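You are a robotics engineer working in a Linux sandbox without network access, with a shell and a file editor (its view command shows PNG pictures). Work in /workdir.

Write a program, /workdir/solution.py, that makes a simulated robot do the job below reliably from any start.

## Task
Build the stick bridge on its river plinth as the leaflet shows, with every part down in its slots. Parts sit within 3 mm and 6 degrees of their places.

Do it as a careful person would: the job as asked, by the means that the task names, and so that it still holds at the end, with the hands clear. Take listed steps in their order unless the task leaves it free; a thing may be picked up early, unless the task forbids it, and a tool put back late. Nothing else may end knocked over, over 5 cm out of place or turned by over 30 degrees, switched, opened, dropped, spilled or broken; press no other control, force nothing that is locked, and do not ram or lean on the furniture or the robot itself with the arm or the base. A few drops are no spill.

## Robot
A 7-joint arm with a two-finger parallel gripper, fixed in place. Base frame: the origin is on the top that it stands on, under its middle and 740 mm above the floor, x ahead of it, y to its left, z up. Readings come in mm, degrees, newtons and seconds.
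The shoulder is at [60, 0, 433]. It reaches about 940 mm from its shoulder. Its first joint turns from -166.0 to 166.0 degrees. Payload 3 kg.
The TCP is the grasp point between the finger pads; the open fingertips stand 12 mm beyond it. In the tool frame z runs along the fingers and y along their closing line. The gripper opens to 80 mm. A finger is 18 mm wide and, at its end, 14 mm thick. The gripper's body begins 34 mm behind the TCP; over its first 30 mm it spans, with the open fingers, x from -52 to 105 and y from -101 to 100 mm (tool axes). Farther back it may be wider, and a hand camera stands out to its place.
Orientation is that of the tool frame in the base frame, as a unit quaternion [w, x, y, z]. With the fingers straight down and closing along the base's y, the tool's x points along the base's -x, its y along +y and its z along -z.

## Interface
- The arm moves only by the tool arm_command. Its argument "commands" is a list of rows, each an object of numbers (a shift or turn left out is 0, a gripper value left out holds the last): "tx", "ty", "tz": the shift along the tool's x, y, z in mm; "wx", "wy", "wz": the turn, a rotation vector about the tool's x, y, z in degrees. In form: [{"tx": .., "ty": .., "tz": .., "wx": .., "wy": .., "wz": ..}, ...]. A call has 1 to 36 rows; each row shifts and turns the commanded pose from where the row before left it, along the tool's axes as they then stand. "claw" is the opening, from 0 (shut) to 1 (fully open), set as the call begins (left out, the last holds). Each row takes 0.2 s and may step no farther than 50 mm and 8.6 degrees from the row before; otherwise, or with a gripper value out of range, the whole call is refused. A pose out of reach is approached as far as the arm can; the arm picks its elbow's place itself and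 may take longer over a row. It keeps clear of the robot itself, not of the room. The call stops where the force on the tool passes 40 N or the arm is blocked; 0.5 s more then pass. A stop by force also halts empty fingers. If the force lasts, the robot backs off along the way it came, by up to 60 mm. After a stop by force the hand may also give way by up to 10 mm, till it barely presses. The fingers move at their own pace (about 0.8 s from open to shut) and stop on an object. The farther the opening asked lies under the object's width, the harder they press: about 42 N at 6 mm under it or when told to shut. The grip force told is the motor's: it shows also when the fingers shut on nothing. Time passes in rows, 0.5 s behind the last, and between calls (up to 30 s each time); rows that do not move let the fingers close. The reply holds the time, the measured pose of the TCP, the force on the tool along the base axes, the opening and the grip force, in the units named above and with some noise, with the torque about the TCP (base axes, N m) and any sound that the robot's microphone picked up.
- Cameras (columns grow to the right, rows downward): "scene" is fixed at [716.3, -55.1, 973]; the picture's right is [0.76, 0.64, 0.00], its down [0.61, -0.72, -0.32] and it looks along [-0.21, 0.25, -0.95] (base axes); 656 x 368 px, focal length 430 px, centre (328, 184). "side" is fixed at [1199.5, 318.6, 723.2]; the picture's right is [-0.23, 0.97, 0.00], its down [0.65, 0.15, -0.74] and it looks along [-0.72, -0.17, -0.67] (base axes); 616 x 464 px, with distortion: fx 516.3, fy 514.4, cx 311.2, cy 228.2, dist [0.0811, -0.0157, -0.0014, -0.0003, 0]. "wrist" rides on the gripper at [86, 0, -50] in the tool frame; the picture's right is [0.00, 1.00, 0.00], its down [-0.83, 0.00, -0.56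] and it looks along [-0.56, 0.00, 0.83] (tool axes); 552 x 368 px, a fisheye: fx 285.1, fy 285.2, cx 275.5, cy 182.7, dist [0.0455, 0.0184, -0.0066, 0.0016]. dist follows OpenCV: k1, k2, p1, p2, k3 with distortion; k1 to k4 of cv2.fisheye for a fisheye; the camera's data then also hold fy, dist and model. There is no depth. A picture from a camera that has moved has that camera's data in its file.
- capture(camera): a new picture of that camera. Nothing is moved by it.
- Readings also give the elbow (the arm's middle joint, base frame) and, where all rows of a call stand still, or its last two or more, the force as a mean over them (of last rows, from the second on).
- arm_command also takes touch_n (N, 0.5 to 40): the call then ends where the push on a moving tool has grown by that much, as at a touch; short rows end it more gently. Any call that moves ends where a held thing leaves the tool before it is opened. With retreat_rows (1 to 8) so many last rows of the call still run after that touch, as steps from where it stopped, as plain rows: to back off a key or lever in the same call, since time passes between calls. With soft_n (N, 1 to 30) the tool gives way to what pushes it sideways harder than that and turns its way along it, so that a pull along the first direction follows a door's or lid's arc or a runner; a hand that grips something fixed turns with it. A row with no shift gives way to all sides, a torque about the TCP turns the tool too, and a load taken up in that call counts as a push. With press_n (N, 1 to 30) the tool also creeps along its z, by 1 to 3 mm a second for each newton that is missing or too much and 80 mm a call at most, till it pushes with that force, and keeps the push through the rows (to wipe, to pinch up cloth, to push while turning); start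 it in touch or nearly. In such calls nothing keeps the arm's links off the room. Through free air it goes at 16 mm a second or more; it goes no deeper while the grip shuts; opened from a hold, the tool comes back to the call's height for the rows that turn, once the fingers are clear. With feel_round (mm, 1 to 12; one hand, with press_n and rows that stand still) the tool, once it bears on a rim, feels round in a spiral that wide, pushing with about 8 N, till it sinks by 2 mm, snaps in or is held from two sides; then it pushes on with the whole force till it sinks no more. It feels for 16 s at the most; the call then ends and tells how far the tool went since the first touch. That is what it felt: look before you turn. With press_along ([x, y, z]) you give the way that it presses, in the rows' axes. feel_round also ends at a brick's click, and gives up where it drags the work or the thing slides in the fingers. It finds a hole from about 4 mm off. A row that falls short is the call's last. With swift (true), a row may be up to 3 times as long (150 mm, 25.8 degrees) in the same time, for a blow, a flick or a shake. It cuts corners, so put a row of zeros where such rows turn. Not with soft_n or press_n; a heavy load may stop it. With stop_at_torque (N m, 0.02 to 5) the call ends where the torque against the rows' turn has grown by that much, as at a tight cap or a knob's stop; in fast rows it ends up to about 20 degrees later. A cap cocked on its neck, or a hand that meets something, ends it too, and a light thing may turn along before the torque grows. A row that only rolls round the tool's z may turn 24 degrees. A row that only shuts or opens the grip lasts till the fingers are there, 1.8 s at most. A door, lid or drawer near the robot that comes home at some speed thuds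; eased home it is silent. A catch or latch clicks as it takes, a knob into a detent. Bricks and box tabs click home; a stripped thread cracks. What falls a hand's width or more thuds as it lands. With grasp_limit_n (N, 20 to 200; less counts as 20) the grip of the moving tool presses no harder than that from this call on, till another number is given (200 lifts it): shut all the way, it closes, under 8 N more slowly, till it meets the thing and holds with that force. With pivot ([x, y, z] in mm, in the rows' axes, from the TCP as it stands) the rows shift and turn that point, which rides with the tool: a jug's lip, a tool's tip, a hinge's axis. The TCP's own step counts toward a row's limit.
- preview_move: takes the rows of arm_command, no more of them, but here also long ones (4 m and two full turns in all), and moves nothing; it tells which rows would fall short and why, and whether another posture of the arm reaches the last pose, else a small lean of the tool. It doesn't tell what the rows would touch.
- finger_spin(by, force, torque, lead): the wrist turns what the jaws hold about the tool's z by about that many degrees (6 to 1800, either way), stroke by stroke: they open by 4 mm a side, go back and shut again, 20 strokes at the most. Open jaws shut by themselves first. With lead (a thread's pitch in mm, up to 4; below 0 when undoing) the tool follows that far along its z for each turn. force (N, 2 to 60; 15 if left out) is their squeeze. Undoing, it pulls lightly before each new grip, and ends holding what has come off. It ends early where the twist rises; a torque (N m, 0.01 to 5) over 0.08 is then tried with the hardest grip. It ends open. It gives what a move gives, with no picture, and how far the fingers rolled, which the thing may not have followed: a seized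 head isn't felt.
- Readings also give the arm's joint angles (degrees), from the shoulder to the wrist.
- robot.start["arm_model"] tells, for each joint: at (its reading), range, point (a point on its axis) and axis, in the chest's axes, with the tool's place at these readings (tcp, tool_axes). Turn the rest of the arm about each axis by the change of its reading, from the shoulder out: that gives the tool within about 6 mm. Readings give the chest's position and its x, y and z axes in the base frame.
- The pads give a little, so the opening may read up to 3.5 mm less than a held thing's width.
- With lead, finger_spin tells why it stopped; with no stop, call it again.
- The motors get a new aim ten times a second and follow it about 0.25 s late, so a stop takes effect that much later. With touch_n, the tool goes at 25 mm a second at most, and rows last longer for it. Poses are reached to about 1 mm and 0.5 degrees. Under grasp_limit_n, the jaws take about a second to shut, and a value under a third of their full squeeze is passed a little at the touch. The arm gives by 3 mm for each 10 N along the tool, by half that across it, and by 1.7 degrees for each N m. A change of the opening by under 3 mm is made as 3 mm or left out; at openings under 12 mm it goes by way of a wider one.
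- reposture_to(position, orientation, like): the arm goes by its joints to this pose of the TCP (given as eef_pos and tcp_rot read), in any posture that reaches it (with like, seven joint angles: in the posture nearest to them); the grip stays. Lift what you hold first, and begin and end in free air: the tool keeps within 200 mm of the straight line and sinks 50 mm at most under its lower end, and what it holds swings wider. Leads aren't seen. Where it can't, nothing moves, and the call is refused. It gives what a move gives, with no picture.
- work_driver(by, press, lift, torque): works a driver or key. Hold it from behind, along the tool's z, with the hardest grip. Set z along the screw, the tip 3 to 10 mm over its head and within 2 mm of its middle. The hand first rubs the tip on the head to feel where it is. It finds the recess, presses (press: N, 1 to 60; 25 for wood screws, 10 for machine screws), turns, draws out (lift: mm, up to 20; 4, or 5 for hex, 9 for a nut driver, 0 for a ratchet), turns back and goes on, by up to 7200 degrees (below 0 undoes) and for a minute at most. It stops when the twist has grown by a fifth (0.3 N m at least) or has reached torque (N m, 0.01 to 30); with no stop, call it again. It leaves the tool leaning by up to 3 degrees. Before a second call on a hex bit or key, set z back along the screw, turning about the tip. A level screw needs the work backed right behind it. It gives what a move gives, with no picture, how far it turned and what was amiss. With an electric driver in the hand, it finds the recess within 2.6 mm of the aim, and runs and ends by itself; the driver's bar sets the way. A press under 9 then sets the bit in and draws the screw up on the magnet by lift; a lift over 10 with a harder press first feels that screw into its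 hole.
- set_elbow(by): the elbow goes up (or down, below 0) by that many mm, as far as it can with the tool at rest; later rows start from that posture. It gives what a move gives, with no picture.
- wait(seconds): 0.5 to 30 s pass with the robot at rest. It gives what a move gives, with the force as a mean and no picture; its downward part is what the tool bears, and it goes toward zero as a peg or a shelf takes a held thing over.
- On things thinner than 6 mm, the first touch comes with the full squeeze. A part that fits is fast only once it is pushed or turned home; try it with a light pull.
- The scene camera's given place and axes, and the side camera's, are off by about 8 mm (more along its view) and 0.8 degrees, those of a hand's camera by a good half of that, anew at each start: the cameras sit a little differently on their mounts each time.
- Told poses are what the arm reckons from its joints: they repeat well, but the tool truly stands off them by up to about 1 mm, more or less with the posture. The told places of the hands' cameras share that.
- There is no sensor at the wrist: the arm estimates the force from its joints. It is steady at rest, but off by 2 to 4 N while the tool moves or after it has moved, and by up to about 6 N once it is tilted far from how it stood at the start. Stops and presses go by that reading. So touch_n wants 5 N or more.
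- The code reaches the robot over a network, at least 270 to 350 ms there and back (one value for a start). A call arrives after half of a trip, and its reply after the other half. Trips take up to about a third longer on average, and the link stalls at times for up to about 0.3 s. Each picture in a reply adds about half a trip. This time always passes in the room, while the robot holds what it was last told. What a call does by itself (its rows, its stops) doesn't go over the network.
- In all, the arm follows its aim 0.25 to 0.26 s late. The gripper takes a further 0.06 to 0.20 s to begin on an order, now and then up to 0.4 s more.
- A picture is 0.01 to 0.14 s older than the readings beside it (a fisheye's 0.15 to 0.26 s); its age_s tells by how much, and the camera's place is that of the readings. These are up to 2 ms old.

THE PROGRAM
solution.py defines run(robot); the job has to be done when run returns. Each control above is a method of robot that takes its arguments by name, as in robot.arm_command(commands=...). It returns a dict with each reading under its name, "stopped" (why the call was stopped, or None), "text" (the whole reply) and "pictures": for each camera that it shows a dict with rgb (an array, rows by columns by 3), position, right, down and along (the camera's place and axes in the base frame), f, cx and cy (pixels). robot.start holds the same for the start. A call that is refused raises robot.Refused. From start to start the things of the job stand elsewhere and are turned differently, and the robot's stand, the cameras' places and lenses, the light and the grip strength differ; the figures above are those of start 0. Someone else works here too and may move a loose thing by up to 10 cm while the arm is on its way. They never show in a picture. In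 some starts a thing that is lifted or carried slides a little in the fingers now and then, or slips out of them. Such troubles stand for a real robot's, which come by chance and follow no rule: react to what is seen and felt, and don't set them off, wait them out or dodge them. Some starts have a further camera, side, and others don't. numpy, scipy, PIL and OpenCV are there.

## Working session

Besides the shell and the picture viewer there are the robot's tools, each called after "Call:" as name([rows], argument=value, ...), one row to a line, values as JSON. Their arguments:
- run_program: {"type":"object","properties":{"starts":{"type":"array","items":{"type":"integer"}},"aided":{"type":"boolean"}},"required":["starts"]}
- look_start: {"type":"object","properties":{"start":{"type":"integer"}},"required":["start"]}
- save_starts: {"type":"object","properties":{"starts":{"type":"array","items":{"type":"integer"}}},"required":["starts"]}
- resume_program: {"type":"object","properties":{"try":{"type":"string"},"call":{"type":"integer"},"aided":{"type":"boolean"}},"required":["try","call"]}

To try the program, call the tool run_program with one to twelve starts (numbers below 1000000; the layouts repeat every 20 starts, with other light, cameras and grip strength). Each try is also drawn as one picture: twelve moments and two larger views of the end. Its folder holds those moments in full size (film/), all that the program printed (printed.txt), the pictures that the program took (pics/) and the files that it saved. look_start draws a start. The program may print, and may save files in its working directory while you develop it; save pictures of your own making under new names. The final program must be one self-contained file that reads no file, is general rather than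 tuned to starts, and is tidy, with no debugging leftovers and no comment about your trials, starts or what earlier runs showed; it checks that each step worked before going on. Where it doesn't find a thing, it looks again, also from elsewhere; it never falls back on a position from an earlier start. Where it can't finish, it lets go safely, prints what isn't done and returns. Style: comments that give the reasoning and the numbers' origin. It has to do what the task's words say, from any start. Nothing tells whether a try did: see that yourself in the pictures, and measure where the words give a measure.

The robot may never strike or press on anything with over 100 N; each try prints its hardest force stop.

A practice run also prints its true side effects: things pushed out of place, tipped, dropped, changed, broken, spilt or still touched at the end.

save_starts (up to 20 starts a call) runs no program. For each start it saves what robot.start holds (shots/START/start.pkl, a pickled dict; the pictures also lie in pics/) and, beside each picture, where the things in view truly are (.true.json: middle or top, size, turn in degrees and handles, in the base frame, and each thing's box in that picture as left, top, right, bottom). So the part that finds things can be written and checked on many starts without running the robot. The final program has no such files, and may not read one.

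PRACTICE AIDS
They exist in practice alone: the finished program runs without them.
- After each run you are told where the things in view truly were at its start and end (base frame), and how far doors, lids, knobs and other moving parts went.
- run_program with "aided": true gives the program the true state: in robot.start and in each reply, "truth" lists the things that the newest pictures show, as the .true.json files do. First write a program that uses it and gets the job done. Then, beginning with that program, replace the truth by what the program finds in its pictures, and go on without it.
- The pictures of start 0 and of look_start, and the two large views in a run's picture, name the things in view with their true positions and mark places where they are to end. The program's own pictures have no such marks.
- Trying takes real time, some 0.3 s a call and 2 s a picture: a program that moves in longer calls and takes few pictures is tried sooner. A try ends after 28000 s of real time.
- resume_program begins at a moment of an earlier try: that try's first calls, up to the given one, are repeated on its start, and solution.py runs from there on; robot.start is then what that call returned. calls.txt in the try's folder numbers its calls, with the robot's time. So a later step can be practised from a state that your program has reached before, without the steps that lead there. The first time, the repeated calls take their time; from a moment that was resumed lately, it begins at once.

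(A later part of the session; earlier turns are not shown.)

```bash
cd /workdir && cat src/d_arm.py && cat mk.sh final.sh dev/tail.py
```

```text
# ---------------------------------------------------------------------------------------- the arm

SHOULDER = np.array([60, 0, 433])
FULL_OPENING, MOST_ROWS, MOST_TURN = 80, 36, 8.4      # a row may turn by 8.6 degrees
PAD_HALF_WIDTH, PAD_TIP = 9, 12      # a finger is 18 mm wide and ends 12 mm beyond the TCP
MID_ROLL = 45       # the last joint is in mid range when the camera looks this far left of outward
# A stop at 40 N takes effect up to 0.35 s late, and the arm pushes with 3.3 N a mm: coming down by
# 7 mm a row, it can't get over 80 N on a thing that it doesn't know of.
MOST_SINK = 7
TOUCH = 8           # N; the estimate of the force is off by up to 6
HIGH = 340          # from here the fingers can sink by 50 mm and still pass over the leaflet

# The gripper's body, the box on its back, the camera on its stalk and the wrist, in the tool frame.
HAND = Shape([box((-32, 32), (-102, 102), (-110, -34)), box((-52, 0), (-25, 25), (-110, -34)),
              box((0, 110), (-27, 27), (-110, -34)), box((-55, 55), (-55, 55), (-250, -110))], spacing=6)
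# The robot's own stand: a plate that overhangs the table from 69 mm up.
STAND = Shape([box((-205, 148), (-135, 218), (0, 102))], spacing=10)


@functools.cache
def fingers(opening, margin=0):
    """Both fingers in the tool frame: the pads, and the shanks that flare out behind them."""
    y, m = opening / 2, margin
    x = PAD_HALF_WIDTH + m
    pad = box((-x, x), (y - m / 2, y + 14 + m), (-11 - m, PAD_TIP))
    shank = prism([(y + 5 - m, -11), (y + 14 + m, -2), (y + 29 + m, -24), (y + 29 + m, -36),
                   (y + 5 - m, -36)], 0, -x - 1, x + 1)
    return Shape(both_sides(1, pad, shank), spacing=3)


class Stuck(Exception):
    """A step that can't be done."""


class Retry(Exception):
    """A step that went wrong, but can be begun again."""


def roll_of(tool):
    """About how far the last joint stands from the middle of its range at this pose."""
    return wrap(yaw_of(tool) - heading(tool[:3, 3] - SHOULDER) - MID_ROLL)


def steps(A, B, shift, turn, sink=np.inf):
    """Poses from A to B, so far apart at most; the hand turns the way its last joint has room for."""
    yaw = wrap(yaw_of(B) - yaw_of(A))
    if abs(yaw) > 30:
        swing = wrap(heading(B[:3, 3] - SHOULDER) - heading(A[:3, 3] - SHOULDER))
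        yaw = roll_of(B) - roll_of(A) + swing

    def spun(T, by):
        return pose(T[:3, 3], (0, 0, by)) @ pose(-T[:3, 3]) @ T

    unspun = spun(B, -yaw)
    distance, tilt = apart(A, unspun)
    count = int(max(distance / shift, (abs(yaw) + tilt) / turn, (A[2, 3] - B[2, 3]) / sink)) + 1
    return [spun(between(A, unspun, k / count), yaw * k / count) for k in range(1, count + 1)]


def rows_along(start, path, *limits):
    rows = []
    for goal in path:
        for T in steps(start, goal, *limits):
            step, start = inv(start) @ T, T
            rows.append(dict(zip(('tx', 'ty', 'tz', 'wx', 'wy', 'wz'),
                                 map(float, [*step[:3, 3], *turn_of(step)]))))
    return rows


class Arm:
    """Moves the tool, and knows where it and its camera are."""

    def __init__(self, robot):
        self.robot = robot
        self.read(robot.start)
        self.told_mount = inv(self.tool) @ camera_pose(robot.start['pictures']['wrist'])
        self.mount = self.told_mount

    def read(self, reply):
        w, x, y, z = reply['tcp_rot']
        self.tool = pose(reply['eef_pos'])
        self.tool[:3, :3] = Rotation.from_quat([x, y, z, w]).as_matrix()
        self.opening, self.stopped = reply['grip_width'], reply.get('stopped')
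        self.twist = max(abs(reply['joint angles'][k]) for k in (2, 4))       # of upper arm and forearm

    def reaches(self, path):
        """Whether the arm can follow these poses from where it is."""
        rows = rows_along(self.tool, path, 400, 60)[:MOST_ROWS]
        try:
            return 'fall short' not in self.robot.preview_move(commands=rows)['text']
        except self.robot.Refused:      # it is too long a way
            return False

    def move(self, *path, shift=40, opening=None, **options):
        """Goes straight from pose to pose, shift mm a row; tells whether nothing stopped it."""
        rows = rows_along(self.tool, path, shift, MOST_TURN, MOST_SINK)
        if opening is not None:
            options['claw'] = min(opening / FULL_OPENING, 1)
        for first in range(0, len(rows), MOST_ROWS):
            reply = self.robot.arm_command(commands=rows[first:first + MOST_ROWS], **options)
            self.read(reply)
            if self.stopped or 'out of reach' in reply['text']:
                break
        return not self.stopped

    def feel(self, goal, shift):
        """Goes to a pose, or till it touches. The force is only estimated, so a touch must repeat."""
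        left = np.inf
        while not self.move(goal, shift=shift, touch_n=TOUCH) and apart(self.tool, goal)[0] < left - 1:
            left = apart(self.tool, goal)[0]

    def straighten(self, outward):
        """Goes high up toward a heading, with the elbow on top and the wrist in line.

        Left to itself, the arm swings its elbow out and rolls its wrist over a little more with
        each move, till joints are at their ends.
        """
        self.move(raised(self.tool, max(HIGH - self.tool[2, 3], 0)))
        home = pose(SHOULDER * (1, 1, 0), (0, 0, outward)) @ tool_pose((600, 0, HIGH), MID_ROLL)
        x, y, z, w = Rotation.from_matrix(home[:3, :3]).as_quat()
        joints = [outward, 13, 0, 117, 0, 50, -MID_ROLL]      # the arm in one upright plane, at that pose
        if self.tool[2, 3] > 120:       # the tool may sink by 50 mm on this way
            with contextlib.suppress(self.robot.Refused):
                self.read(self.robot.reposture_to(position=home[:3, 3].tolist(),
                                                  orientation=[w, x, y, z], like=joints))

    def settle(self, goal, tolerance=0.4):
        """Goes to a pose closely: friction in the joints leaves a single move up to 1.3 mm off."""
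        for _ in range(4):
            miss = (self.tool[:3, 3] - goal[:3, 3]) * (1, 1, 0.5)
            there = max(np.linalg.norm(miss), apart(self.tool, goal)[1]) < tolerance
            if there or not self.move(goal, shift=15):
                break

    def set_opening(self, opening):
        self.read(self.robot.arm_command(commands=[{}], claw=opening / FULL_OPENING))

    def look(self):
        """A picture from the hand. Its axes tell the tool's turn more finely than the readings do."""
        picture = self.robot.capture(camera='wrist')['pictures']['wrist']
        self.tool[:3, :3] = (camera_pose(picture) @ inv(self.told_mount))[:3, :3]
        tool = self.tool.copy()
        return View(picture, tool @ self.mount, tool, [(fingers(round(self.opening), 1), tool)])
#!/bin/bash
cd /workdir; cat src/*.py dev/tail.py $1 > solution.py; python3 -c "import ast;ast.parse(open('solution.py').read())" && wc -l solution.py
#!/bin/bash
cd /workdir; cat src/*.py | grep -vE '^\s*(debug|keep)\(' > solution.py
python3 -c "import ast;ast.parse(open('solution.py').read())" && wc -l solution.py; awk 'length>110{print FNR": "length}' solution.py; python3 -m pyflakes solution.py 2>&1 | head; grep -nE 'debug|keep\(|vec\(' solution.py


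# ---- development aids
import pickle, time, traceback
np.set_printoptions(suppress=True, linewidth=200, precision=2)
LOG, KEPT, QUIET = [], [], ('TAKE', 'SLIDE', 'HUNT')
def vec(T): return np.r_[T[:3, 3], turn_of(T)].round(2)
def debug(*a):
    line = [f'[{len(LOG)}]', *(f'{x:.2f}' if isinstance(x, (float, np.floating)) else x for x in a)]
    with open('debug.txt', 'a') as f: print(*line, file=f)
    if str(a[0]).isupper() and a[0] not in QUIET: print(*line)
def keep(views, things):
    names = {id(s): k for k, s in SHAPES.items()}
    for view in views:
        at = next(i + 1 for i, (n, k, r) in enumerate(LOG) if n == 'capture' and any(p is view.picture for p in r['pictures'].values()))
        KEPT.append((at, view.camera.copy(), [(names[id(s)], T.copy()) for s, T in things]))
class Recorder:
    def __init__(self, robot):
        self.robot, self.start, self.Refused = robot, robot.start, robot.Refused
    def __getattr__(self, name):
        def call(**kw):
            r = getattr(self.robot, name)(**kw)
            LOG.append((name, kw, r))
            if name not in ('capture', 'preview_move') and (r.get('stopped') or 'sound' in r.get('text', '')):
                debug('     !', name, str(r.get('stopped'))[:60], r.get('sound', ''), r.get('ft_force'))
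            return r
        return call
plain_run = run
def run(robot):
    t0 = time.process_time()
    try:
        plain_run(Recorder(robot))
    except Exception:
        print(traceback.format_exc())
    ts = [r['t'] for n, k, r in LOG if 't' in r]
    print('calls', len(LOG), 'pictures', sum(n == 'capture' for n, k, r in LOG), 'previews', sum(n == 'preview_move' for n, k, r in LOG), 't', ts[-1:], 'cpu', round(time.process_time() - t0))
    pickle.dump((robot.start, LOG, KEPT), open('log.pkl', 'wb'))
```

```bash
cd /workdir && cat src/a_geometry.py src/b_vision.py
```

```text
"""Builds the stick bridge in the leaflet's order: piers, decks, trusses, ties.

The kit's fits have about 0.5 mm of play and 1 mm bevels, while the hand camera's told place is
several mm off. So the program first measures the camera's mount against the plinth, and then
measures every part by fitting the edges of its model to pictures: where it lies, how it sits in
the fingers, where its slots are, and where it has ended up.

Lengths are in mm and angles in degrees. A pose is a 4 x 4 matrix, in the base frame unless said.
"""
import collections
import contextlib
import functools
import itertools

import cv2
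import numpy as np
from scipy.ndimage import map_coordinates, maximum_filter1d
from scipy.optimize import least_squares
from scipy.spatial import ConvexHull
from scipy.spatial.transform import Rotation


# ------------------------------------------------------------------------------------------ poses

def pose(shift=(0, 0, 0), turn=(0, 0, 0)):
    """The pose with this shift and this rotation vector."""
    T = np.eye(4)
    T[:3, :3] = cv2.Rodrigues(np.radians(np.asarray(turn, float)))[0]
    T[:3, 3] = shift
    return T


def inv(T):
    return np.linalg.inv(T)


def moved(T, points):
    return points @ T[:3, :3].T + T[:3, 3]


def turn_of(T):
    return Rotation.from_matrix(T[:3, :3]).as_rotvec(degrees=True)


def heading(v):
    return np.degrees(np.arctan2(v[1], v[0]))


def wrap(angle):
    return (angle + 180) % 360 - 180


def unit(v):
    return v / (np.linalg.norm(v, axis=-1, keepdims=True) + 1e-12)


def raised(T, dz):
    return pose((0, 0, dz)) @ T


def apart(A, B):
    """Distance and angle between two poses."""
    return np.linalg.norm(A[:3, 3] - B[:3, 3]), np.linalg.norm(turn_of(inv(A) @ B))


def between(A, B, share):
    """The pose that lies this share of the way from A to B."""
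    T = A @ pose(turn=share * turn_of(inv(A) @ B))
    T[:3, 3] = A[:3, 3] + share * (B[:3, 3] - A[:3, 3])
    return T


def tool_pose(place, yaw, lean=0):
    """Fingers down, the camera looking toward the heading yaw; a lean over 0 lifts the camera."""
    return pose(place, (0, 0, yaw)) @ pose(turn=(0, 180 + lean, 0))


def yaw_of(tool):
    return heading(tool[:3, 1]) - 90


def pose_name(T):
    return f'({T[0, 3]:.0f}, {T[1, 3]:.0f}, {T[2, 3]:.0f})'


def either_way(most, step):
    """0 first, then steps of this size up to most on both sides."""
    return sorted(np.arange(-(most // step), most // step + 1) * step, key=abs)


HALF_TURN = pose(turn=(0, 0, 180))
EQUALS = np.eye(4), HALF_TURN       # the turns that leave a part looking the same
RANDOM = np.random.default_rng(0)


# ----------------------------------------------------------------------------------------- shapes

def prism(outline, axis, low, high):
    """The corners of a convex outline that is drawn out along an axis."""
    outline = np.array(outline, float)
    return np.vstack([np.insert(outline, axis, end, axis=1) for end in (low, high)])


def box(x, y, z):
    return np.array(list(itertools.product(x, y, z)), float)


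def rounded(half_length, radius, middle=0):
    """The outline of a stick with round ends."""
    arc = np.radians(np.linspace(-90, 90, 7))
    return [(side * (half_length - radius + radius * np.cos(a)), middle + radius * np.sin(a))
            for side in (1, -1) for a in arc]


def both_sides(axis, *solids):
    mirror = np.where(np.arange(3) == axis, -1, 1)
    return [*solids, *(solid * mirror for solid in solids)]


class Shape:
    """A union of convex solids, with points along its edges for fitting and for clearance tests.

    marks are further edges that show in a picture: pairs of end points on a face that looks up.
    """

    def __init__(self, solids, marks=(), spacing=2.5):
        hulls = [ConvexHull(solid) for solid in solids]
        faces = [np.unique(hull.equations.round(6), axis=0) for hull in hulls]
        most = max(map(len, faces))
        self.planes = np.array([np.resize(f, (most, 4)) for f in faces], np.float32)
        self.corners = np.vstack(solids)
        self.low, self.high = self.corners.min(0), self.corners.max(0)
        self.middle = (self.low + self.high) / 2
        self.radius = np.linalg.norm(self.high - self.middle)

        def along(a, b, count):
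            return a + (b - a) * (np.arange(count)[:, None] + 0.5) / count

        def edge(a, b, *normals):
            """Short edges get closer points: they alone tell where a long part lies lengthwise."""
            length = np.linalg.norm(b - a)
            count = int(min(length, 1.6 * np.sqrt(length)) + 0.9)
            return [np.r_[point, unit(b - a), *normals] for point in along(a, b, count)]

        rows, skins = [], []
        for hull in hulls:
            skins.append([hull.points])
            for i, corner in itertools.product(range(len(hull.simplices)), range(3)):
                j = hull.neighbors[i, corner]
                one, other = hull.equations[i, :3], hull.equations[j, :3]
                if i < j and one @ other < 0.9999:
                    a, b = hull.points[np.delete(hull.simplices[i], corner)]
                    rows += edge(a, b, one, other)
                    skins[-1].append(along(a, b, int(np.linalg.norm(b - a) / spacing)))
        self.outlines = [np.vstack(skin) for skin in skins]
        self.skin, rows = np.vstack(self.outlines), np.array(rows)
        # An edge that another solid covers or continues is no edge of the whole.
        at, one, other = rows[:, :3], rows[:, 6:9], rows[:, 9:]
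        free = np.all([self.distance(at + 0.2 * unit(way)) > 0
                       for way in (one + other, one - other, other - one)], axis=0)
        rows = rows[free]
        sharp = np.sum(rows[:, 6:9] * rows[:, 9:], axis=1) < 0.5
        up = (0, 0, 1)
        drawn = [row for a, b in marks for row in edge(np.array(a), np.array(b), up, up)]
        self.sharp = np.r_[sharp, np.ones(len(drawn), bool)]
        rows = np.vstack([rows, *drawn])
        self.points, self.tangents, self.normals = rows[:, :3], rows[:, 3:6], rows[:, 6:]
        # Points in the shape and 4 to 8 mm around it, for testing a picture's colours against it.
        scatter = RANDOM.uniform(self.low - 8, self.high + 8, (20000, 3))
        outside = self.distance(scatter)
        self.inner, self.around = scatter[outside < -0.8][:150], scatter[np.abs(outside - 6) < 2][:150]

    def distance(self, points):
        """How far points lie outside (a lower bound; below 0 inside)."""
        sides = self.planes[..., :3] @ points.T.astype(np.float32) + self.planes[..., 3:]
        return sides.max(1).min(0)

    def hides(self, eye, points):
        """Whether the shape lies between the eye and each point."""
        start = (self.planes[..., :3] @ eye + self.planes[..., 3])[..., None].astype(np.float32)
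        rate = self.planes[..., :3] @ (points - eye).T.astype(np.float32)
        cut = -start / np.where(np.abs(rate) < 1e-6, 1e-6, rate)
        enter = np.where(rate <= -1e-6, cut, 0).max(1)
        leave = np.where(rate > -1e-6, cut, 1).min(1)
        return (enter < leave).any(0)


def clearance(shape, T, other, other_T):
    """The gap between two placed shapes; a gap of over 20 mm is not worked out."""
    gap = 50.0
    if np.linalg.norm(moved(T, shape.middle) - moved(other_T, other.middle)) \
            > shape.radius + other.radius + gap:
        return gap
    into = inv(other_T) @ T
    for solid, points in ((other, moved(into, shape.skin)), (shape, moved(inv(into), other.skin))):
        near = np.all((points > solid.low - 20) & (points < solid.high + 20), axis=1)
        gap = min(gap, solid.distance(points[near]).min() if near.any() else 20.0)
    return gap


def overlap(shape, T, other, other_T):
    """Whether two placed shapes take up the same room, by more than a fit's error."""
    return np.mean(other.distance(moved(inv(other_T) @ T, shape.inner)) < 0) > 0.1


# ---------------------------------------------------------------------------------------- the kit
# The sizes are those of the kit's parts, measured in close pictures to about 0.3 mm. Each part has
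# x along it, y across it and z up, and looks the same after a half turn about z.

MODEL_ERROR = 0.3
BOARD_Z = 19        # top of the craft board over the table
BAY = 57            # the trusses' bay: ties are one bay apart and piers two
TRUSS_Y = 33        # middle of the piers' slots
POCKET_Z = 4        # floor of the plinth's pockets over its foot
PIER_SEAT = 30      # decks and trusses rest this high on a pier
TRUSS_TOP = 61.5    # top chord's top over the bottom chord's underside
TIE_TEETH = 7       # a tie's teeth reach this far under its stick


def plinth_shape():
    bank = prism([(125.5, 4), (125.5, 10), (126.5, 11), (145, 11), (145, 4)], 1, -55, 55)
    water = prism([(11.5, 4), (11.5, 10), (12.5, 11), (101.5, 11), (102.5, 10), (102.5, 4)],
                  1, -43.5, 43.5)
    rail = prism([(42.5, 4), (42.5, 10), (43.5, 11), (55, 11), (55, 4)], 0, -126.5, 126.5)
    marks = [((x * 125.7, y * 44, 11.01), (x * 125.7, y * 54, 11.01))      # green meets blue
             for x in (1, -1) for y in (1, -1)]
    for middle, side in itertools.product((-2 * BAY, 0, 2 * BAY), (1, -1)):  # the pockets' floors
        marks += [((middle - 10, side * 42.45, 4.01), (middle + 10, side * 42.45, 4.01)),
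                  ((middle + side * 11.45, -41, 4.01), (middle + side * 11.45, 41, 4.01))]
    return Shape([box((-145, 145), (-55, 55), (0, 4)), *both_sides(0, bank, water),
                  *both_sides(1, rail)], marks, spacing=3)


def pier_shape():
    outer = prism([(36.5, 30), (36.5, 39), (37.5, 40), (42, 40), (42, 30)], 1, -11, 11)
    inner = prism([(26, 30), (26, 39), (27, 40), (28.5, 40), (29.5, 39), (29.5, 30)], 1, -11, 11)
    rib = prism([(-1.5, 30), (-1.5, 35), (-0.7, 36), (0.7, 36), (1.5, 35), (1.5, 30)], 0, -26, 26)
    return Shape([box((-42, 42), (-11, 11), (0, 30)), rib, *both_sides(0, outer, inner)], spacing=2)


def deck_shape():
    runner = box((-54.8, 54.8), (16, 25), (0, 6))
    joints = [((x, -6, 8.01), (x, 6, 8.01)) for x in range(-45, 46, 10)]     # between its planks
    return Shape([box((-54.8, 54.8), (-25, 25), (6, 8)), *both_sides(1, runner)], joints)


def truss_shape():
    """Its origin is on the underside of the bottom chord; two lugs hang 6 mm below that."""
    top = TRUSS_TOP
    chords = [prism(rounded(127, 4.5, 4.5), 1, 1, 3), prism(rounded(90, 4.5, top - 4.5), 1, 1, 3)]
    braces = [prism([(foot - 4.6, 4.5), (foot + 4.6, 4.5), (head + 4.6, top - 4.5),
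                     (head - 4.6, top - 4.5)], 1, -1, 1)
              for foot, head in BAY * np.array([(0, 0.5), (1, 0.5), (1, 1.5), (2, 1.5)])]
    lug = (6.7, top), (6.7, 65), (8.7, 67), (12, 67), (12, top)
    lugs = [prism([(x + side * u, z) for u, z in lug], 1, -3, 3)
            for x, side in ((0, 1), (BAY, -1), (BAY, 1))]
    hanging = prism([(12, 0), (12, -3), (15, -6), (18, -6), (18, 0)], 1, -3, 3)
    feet = [((x + side * u, -3, top + 0.01), (x + side * u, 3, top + 0.01))
            for x in (-BAY, 0, BAY) for side in (1, -1) for u in (6.7, 12)]
    return Shape([*both_sides(1, *chords), *both_sides(0, *braces, *lugs, hanging)], feet)


def tie_shape():
    inner = prism([(22, 7), (22, 0), (26.5, 0), (29.5, 3), (29.5, 7)], 1, -6, 6)
    outer = prism([(44, 7), (44, 0), (39.5, 0), (36.5, 3), (36.5, 7)], 1, -6, 6)
    return Shape([prism(rounded(48, 6), 2, 7, 13), *both_sides(0, inner, outer)], spacing=1.5)


SHAPES = {'plinth': plinth_shape(), 'pier': pier_shape(), 'deck': deck_shape(),
          'truss': truss_shape(), 'tie': tie_shape()}
# The board, with the four cleats that hold the plinth, in the plinth's frame.
BOARD = Shape([box((-370, 370), (-195, 105), (-BOARD_Z, 0)),
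               *both_sides(0, box((146, 154), (-22, 22), (0, 6))),
               *both_sides(1, box((-22, 22), (56, 64), (0, 6)))], spacing=10)
# Decks and trusses come on racks that are fixed to the board; each is in the frame of its part.
RACKS = {'deck': Shape(both_sides(0, box((39, 45), (-25, 25), (-8, 0)))),
         'truss': Shape(both_sides(0, box((72, 88), (-11, 11), (-8, 9))))}
RACK_Z, RACK_TOP = BOARD_Z + 8, BOARD_Z + 17      # where a part rests in a rack, and the racks' top
LEAFLET_TOP = 265                                 # it stands on the table, behind the board


def over_board(points, margin):
    """Whether points, in the plinth's frame, lie over the board grown by a margin."""
    return np.all(((points > BOARD.low - margin) & (points < BOARD.high + margin))[..., :2], -1)


# --------------------------------------------------------------------------------------- pictures

def camera_pose(picture):
    """The camera's told pose: x right, y down, z along its view."""
    T = pose(picture['position'])
    axes = np.column_stack([picture[name] for name in ('right', 'down', 'along')])
    T[:3, :3] = Rotation.from_matrix(axes).as_matrix()
    return T


def sample(image, pixels):
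    """The image's values at pixels (any shape, last axis column and row); 0 outside."""
    flat = pixels.reshape(-1, 2).astype(np.float32)
    grid = np.resize(flat, (len(flat) // 1024 + 1, 1024, 2))     # remap limits a side's length
    values = cv2.remap(image, grid, None, cv2.INTER_LINEAR)
    return values.reshape(-1, *image.shape[2:])[:len(flat)].reshape(pixels.shape[:-1] + image.shape[2:])


def ramp(value, low, high):
    return np.clip((value - low) / (high - low), 0, 1)


def colours(rgb):
    """How surely each pixel shows each of the kit's materials (0 to 1).

    Ratios of the channels hardly change with the light. In the logarithms of red/green and
    green/blue, grey is near (0.05, 0.05), the board (0.5, 0.2), the woods (0.1, 0.3) to (0.55, 0.85)
    and the ties (0.2, 0.9); only the plinth's blue and green have less red than green.
    """
    r, g, b = cv2.split(np.log(rgb + 12))
    red, yellow = r - g, g - b
    paint = ramp(-red, 0.03, 0.1)
    bleached = ramp(rgb[..., 1], 238, 248) * ramp(yellow, 0.03, 0.06)     # a deck in full light
    wood = np.maximum(ramp(yellow - red / 3, 0.11, 0.18), bleached) * (1 - paint)
    return {'paint': paint, 'wood': wood, 'yellow': ramp(yellow - 1.5 * red, 0.25, 0.45) * wood,
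            'board': ramp(red, 0.25, 0.35) * (1 - wood)}


class View:
    """One picture, with the pose of its camera and the things of the robot that show in it."""

    def __init__(self, picture, camera, tool=None, blockers=()):
        self.picture, self.camera, self.tool, self.blockers = picture, camera, tool, list(blockers)
        self.rgb = cv2.GaussianBlur(picture['rgb'].astype(np.float32), (0, 0), 0.7)
        # Edges of colour count for more than edges of brightness, which shadows and grain make too.
        r, g, b = cv2.split(self.rgb)
        self.tones = cv2.merge([(r + g + b) / 3, 1.2 * (r - g), 1.5 * (g - b)])
        self.slopes = {}
        self.colours = colours(self.rgb)

    def pixels(self, points, frame=np.eye(4)):
        """Where points, given in a frame, show in the picture (OpenCV's lens models)."""
        x, y, z = np.moveaxis(moved(inv(self.camera) @ frame, points), -1, 0)
        p, k = self.picture, self.picture.get('dist', np.zeros(5))
        if p.get('model') == 'fisheye':
            r = np.hypot(x, y) + 1e-9
            angle = np.minimum(np.arctan2(r, z), 1.5)
            scale = angle * np.polyval([*k[::-1], 1], angle ** 2) / r
        else:
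            z = np.maximum(z, 1)
            r2 = np.minimum((x * x + y * y) / (z * z), 1)
            scale = (1 + r2 * (k[0] + r2 * k[1])) / z
        return np.stack([p['f'] * x * scale + p['cx'], p.get('fy', p['f']) * y * scale + p['cy']], -1)

    def shows(self, pixels, border=3):
        rows, columns = self.rgb.shape[:2]
        return np.all((pixels > border) & (pixels < (columns - 1 - border, rows - 1 - border)), -1)

    def hidden(self, points, frame, others):
        """Whether any of the placed shapes, or the hand, hides each point."""
        eye, hidden = self.camera[:3, 3], np.zeros(len(points), bool)
        points = moved(frame, points)
        rays = unit(points - eye)
        for shape, T in [*others, *self.blockers]:
            to_middle = moved(T, shape.middle) - eye
            near = ~hidden & (np.linalg.norm(np.cross(rays, to_middle), axis=1) < shape.radius)
            if near.any():
                into = inv(T)
                hidden[near] = shape.hides(moved(into, eye), moved(into, points[near]))
        return hidden

    def uncovered(self, placed):
        """A mask of the pixels that show neither the hand nor any of the placed shapes."""
        mask = np.ones(self.rgb.shape[:2], np.uint8)
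        for shape, T in [*placed, *self.blockers]:
            for outline in shape.outlines:
                ahead = moved(inv(self.camera) @ T, outline)[:, 2] > 5
                if ahead.sum() > 2:
                    pixels = self.pixels(outline[ahead], T).round().astype(np.int32)
                    cv2.fillConvexPoly(mask, cv2.convexHull(pixels), 0)
        return cv2.erode(mask, np.ones((7, 7), np.uint8), borderValue=0)

    def filled(self, shape, T, colour, others):
        """For each of a shape's inner points that is in view, whether the picture has this colour."""
        pixels = self.pixels(shape.inner, T)
        return sample(self.colours[colour], pixels)[self.shows(pixels) & ~self.hidden(shape.inner, T, others)]

    def edges(self, shape, T, placed):
        """A shape's edge points that no placed shape hides, and the edges' directions there."""
        sight = unit(moved(inv(T), self.camera[:3, 3]) - shape.points)
        one, other = (np.sum(n * sight, 1) for n in np.split(shape.normals, 2, axis=1))
        outline = (one > 0) != (other > 0)
        # A face that is seen nearly edge-on is too thin a stripe to have two edges.
        crease = shape.sharp & (np.minimum(one, other) > 0.2)
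        crosswise = np.abs(np.sum(shape.tangents * sight, 1)) < 0.95
        use = np.flatnonzero((outline | crease) & crosswise & self.shows(self.pixels(shape.points, T)))
        lifted = shape.points[use] + 0.15 * unit(shape.normals[use, :3] + shape.normals[use, 3:])
        use = use[~self.hidden(lifted, T, placed)]
        return shape.points[use], shape.tangents[use]

    def across(self, points, tangents, T):
        """Pixels of edge points, with the unit vectors across their edges."""
        at = self.pixels(points, T)
        along = unit(self.pixels(points + 0.2 * tangents, T) - at)
        return at, along[..., ::-1] * (1, -1)

    def zoom(self, points, T):
        """Pixels to the mm at each point."""
        return self.picture['f'] / np.linalg.norm(moved(T, points) - self.camera[:3, 3], axis=1)

    def match(self, at, normal, reach):
        """How far across each edge the picture's own edge lies, and how clear that is (0 to 1)."""
        most = np.ceil(np.max(reach)) + 8
        steps = np.arange(-most, most + 0.1, 0.5)
        lines = at[:, None] + steps[:, None] * normal[:, None]
        along = (normal[:, ::-1] * (1, -1))[:, None]
        profile = sum(sample(self.tones, lines + k * along) for k in (-1.2, 0, 1.2)) / 3
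        slope = np.linalg.norm(profile[:, 2:] - profile[:, :-2], axis=2)
        # Slopes are shares of the brightness there; the 30 keeps the grain of dark places small.
        slope *= self.shows(lines[:, 1:-1], 1) / (30 + profile[:, 12:-12, 0].mean(1, keepdims=True))
        before, here, after, steps = slope[:, 11:-13], slope[:, 12:-12], slope[:, 13:-11], steps[13:-13]
        # Grain and stacked sticks make rows of edges; a part's own edge has a quiet side.
        busy = cv2.dilate(slope, np.ones((1, 9)))
        strength = np.maximum(here - np.minimum(busy[:, 4:-20], busy[:, 20:-4]), 0)
        # The nearest strong peak wins. Noise makes slopes of 0.01, and 0.06 is a plain edge.
        merit = ((here >= before) & (here > after)) * np.minimum(strength, 0.25) ** 0.7 \
            * np.exp(-(steps / np.reshape(reach, (-1, 1))) ** 2)
        pick = np.arange(len(at)), merit.argmax(1)
        before, here, after = before[pick], here[pick], after[pick]
        fine = np.clip(0.5 * (before - after) / (before - 2 * here + after - 1e-9), -1, 1)   # a parabola
        return steps[pick[1]] + 0.5 * fine, ramp(strength[pick], 0.01, 0.06) * (merit[pick] > 0)

    def edginess(self, at, normal, blur):
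        """How much the picture has an edge of this direction near each pixel (0 to 1)."""
        if blur not in self.slopes:
            light = 30 + cv2.GaussianBlur(self.tones[..., 0], (0, 0), 3)
            dx, dy = (cv2.Sobel(self.tones, -1, k, 1 - k) / 8 / light[..., None] for k in (1, 0))
            # With its angle doubled, an edge's direction can be averaged whichever side is lighter.
            field = cv2.merge([np.sum(dx * dx - dy * dy, 2), np.sum(2 * dx * dy, 2)])
            size = np.linalg.norm(field, axis=2, keepdims=True) + 1e-9
            field *= np.clip((np.sqrt(size) - 0.015) / 0.12, 0, 1) / size
            self.slopes[blur] = cv2.GaussianBlur(field, (0, 0), blur)
        field = sample(self.slopes[blur], at)
        x, y = normal[..., 0], normal[..., 1]
        return np.maximum(field[..., 0] * (x * x - y * y) + field[..., 1] * 2 * x * y, 0)


ROUNDS = ((2, 4), (1, 3), (0.5, 2), (0.4, 1.5))      # an edge is sought within so many mm or pixels


def adjust(group, views, place, spread, others, rounds=ROUNDS):
    """Fits the edges of a rigid group of placed shapes to pictures.

    place(x, view) is the motion of the group for the unknowns x, and spread is how far each unknown
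    may be expected to lie from 0. Gives x, and the share of the edges that were found in place.
    """
    spread = np.asarray(spread, float)
    x, share = np.zeros(len(spread)), 0.0
    nudges = np.eye(len(x)) * 0.01
    for mm, pixels in rounds:
        found = []
        for view in views:
            motion, nudged = place(x, view), [place(x + d, view) for d in nudges]
            placed = [(shape, motion @ T) for shape, T in group]
            for shape, T in group:
                points, tangents = view.edges(shape, motion @ T, [*placed, *others])
                if len(points):
                    at, normal = view.across(points, tangents, motion @ T)
                    zoom = view.zoom(points, motion @ T)
                    reach = np.maximum(pixels, mm * zoom)
                    found.append(np.column_stack(
                        [*view.match(at, normal, reach), reach, np.maximum(1, MODEL_ERROR * zoom),
                         *(np.sum((view.pixels(points, M @ T) - at) * normal, 1) / 0.01 for M in nudged)]))
        if sum(map(len, found)) < 20:
            return x, 0.0
        found = np.vstack(found)
        (miss, clear, reach, play), slope = found[:, :4].T, found[:, 4:]
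        step = np.zeros(len(x))
        for scale in np.geomspace(1, 0.3, 5):       # sheds wrong matches by degrees
            weight = clear / play ** 2 / (1 + ((miss - slope @ step) / (scale * reach)) ** 2) ** 2
            step = np.linalg.solve(slope.T @ (weight[:, None] * slope) + np.diag(spread ** -2),
                                   slope.T @ (weight * miss) - x / spread ** 2)
        x = x + step
        share = np.mean(clear * np.exp(-((miss - slope @ step) / play) ** 2 / 2))
    return x, share


def fit_group(group, frame, views, others, spread, rounds=ROUNDS):
    """The motion that fits a group; spread is for shifts and turns along the frame's axes."""
    back = inv(frame)

    def place(x, view=None):
        return frame @ pose(x[:3], x[3:]) @ back

    x, share = adjust(group, views, place, spread, others, rounds)
    return place(x), share


def fit(shape, T, views, others, spread, frame=None):
    """A shape's pose near T; spread is about its middle along the base axes, or in a given frame."""
    frame = pose(moved(T, shape.middle)) if frame is None else frame
    motion, share = fit_group([(shape, T)], frame, views, others, spread)
    return motion @ T, share


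def ranked(shape, poses, views, others, step):
    """Poses that lie step mm apart near the first one, those that meet most edges first."""
    poses = np.array(poses)
    turns, score = poses[:, :3, :3].transpose(0, 2, 1), np.zeros(len(poses))
    for view in views:
        points, tangents = view.edges(shape, poses[0], [(shape, poses[0]), *others])
        if len(points):
            every = len(points) // 150 + 1
            blur = max(1, round(step * np.median(view.zoom(points, poses[0])) / 2))
            points, tangents = points[::every], tangents[::every]
            at, normal = view.across(points @ turns + poses[:, None, :3, 3], tangents @ turns, np.eye(4))
            score += every * view.edginess(at, normal, blur).sum(1)
    return poses[np.argsort(-score)]


def best_fit(shape, poses, step, views, others, spread, frame=None):
    """The best fit from the first pose and from the likeliest others, and its share of edges.

    Wood grain and the joints between sticks are edges too, so one fit alone may lock on to them.
    The first pose is the expected one: a fit from another must be clearly better.
    """
    starts = [poses[0]]
    for T in ranked(shape, poses, views, others, step)[:300]:
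        if len(starts) < 7 and all(np.abs(moved(T - old, shape.corners)).max() > 2 * step for old in starts):
            starts.append(T)
    fits = [fit(shape, T, views, others, spread, frame) for T in starts]
    T, _ = max(fits, key=lambda found: found[1] + 0.03 * (found is fits[0]))
    return fit(shape, T, views, others, spread, frame)
```

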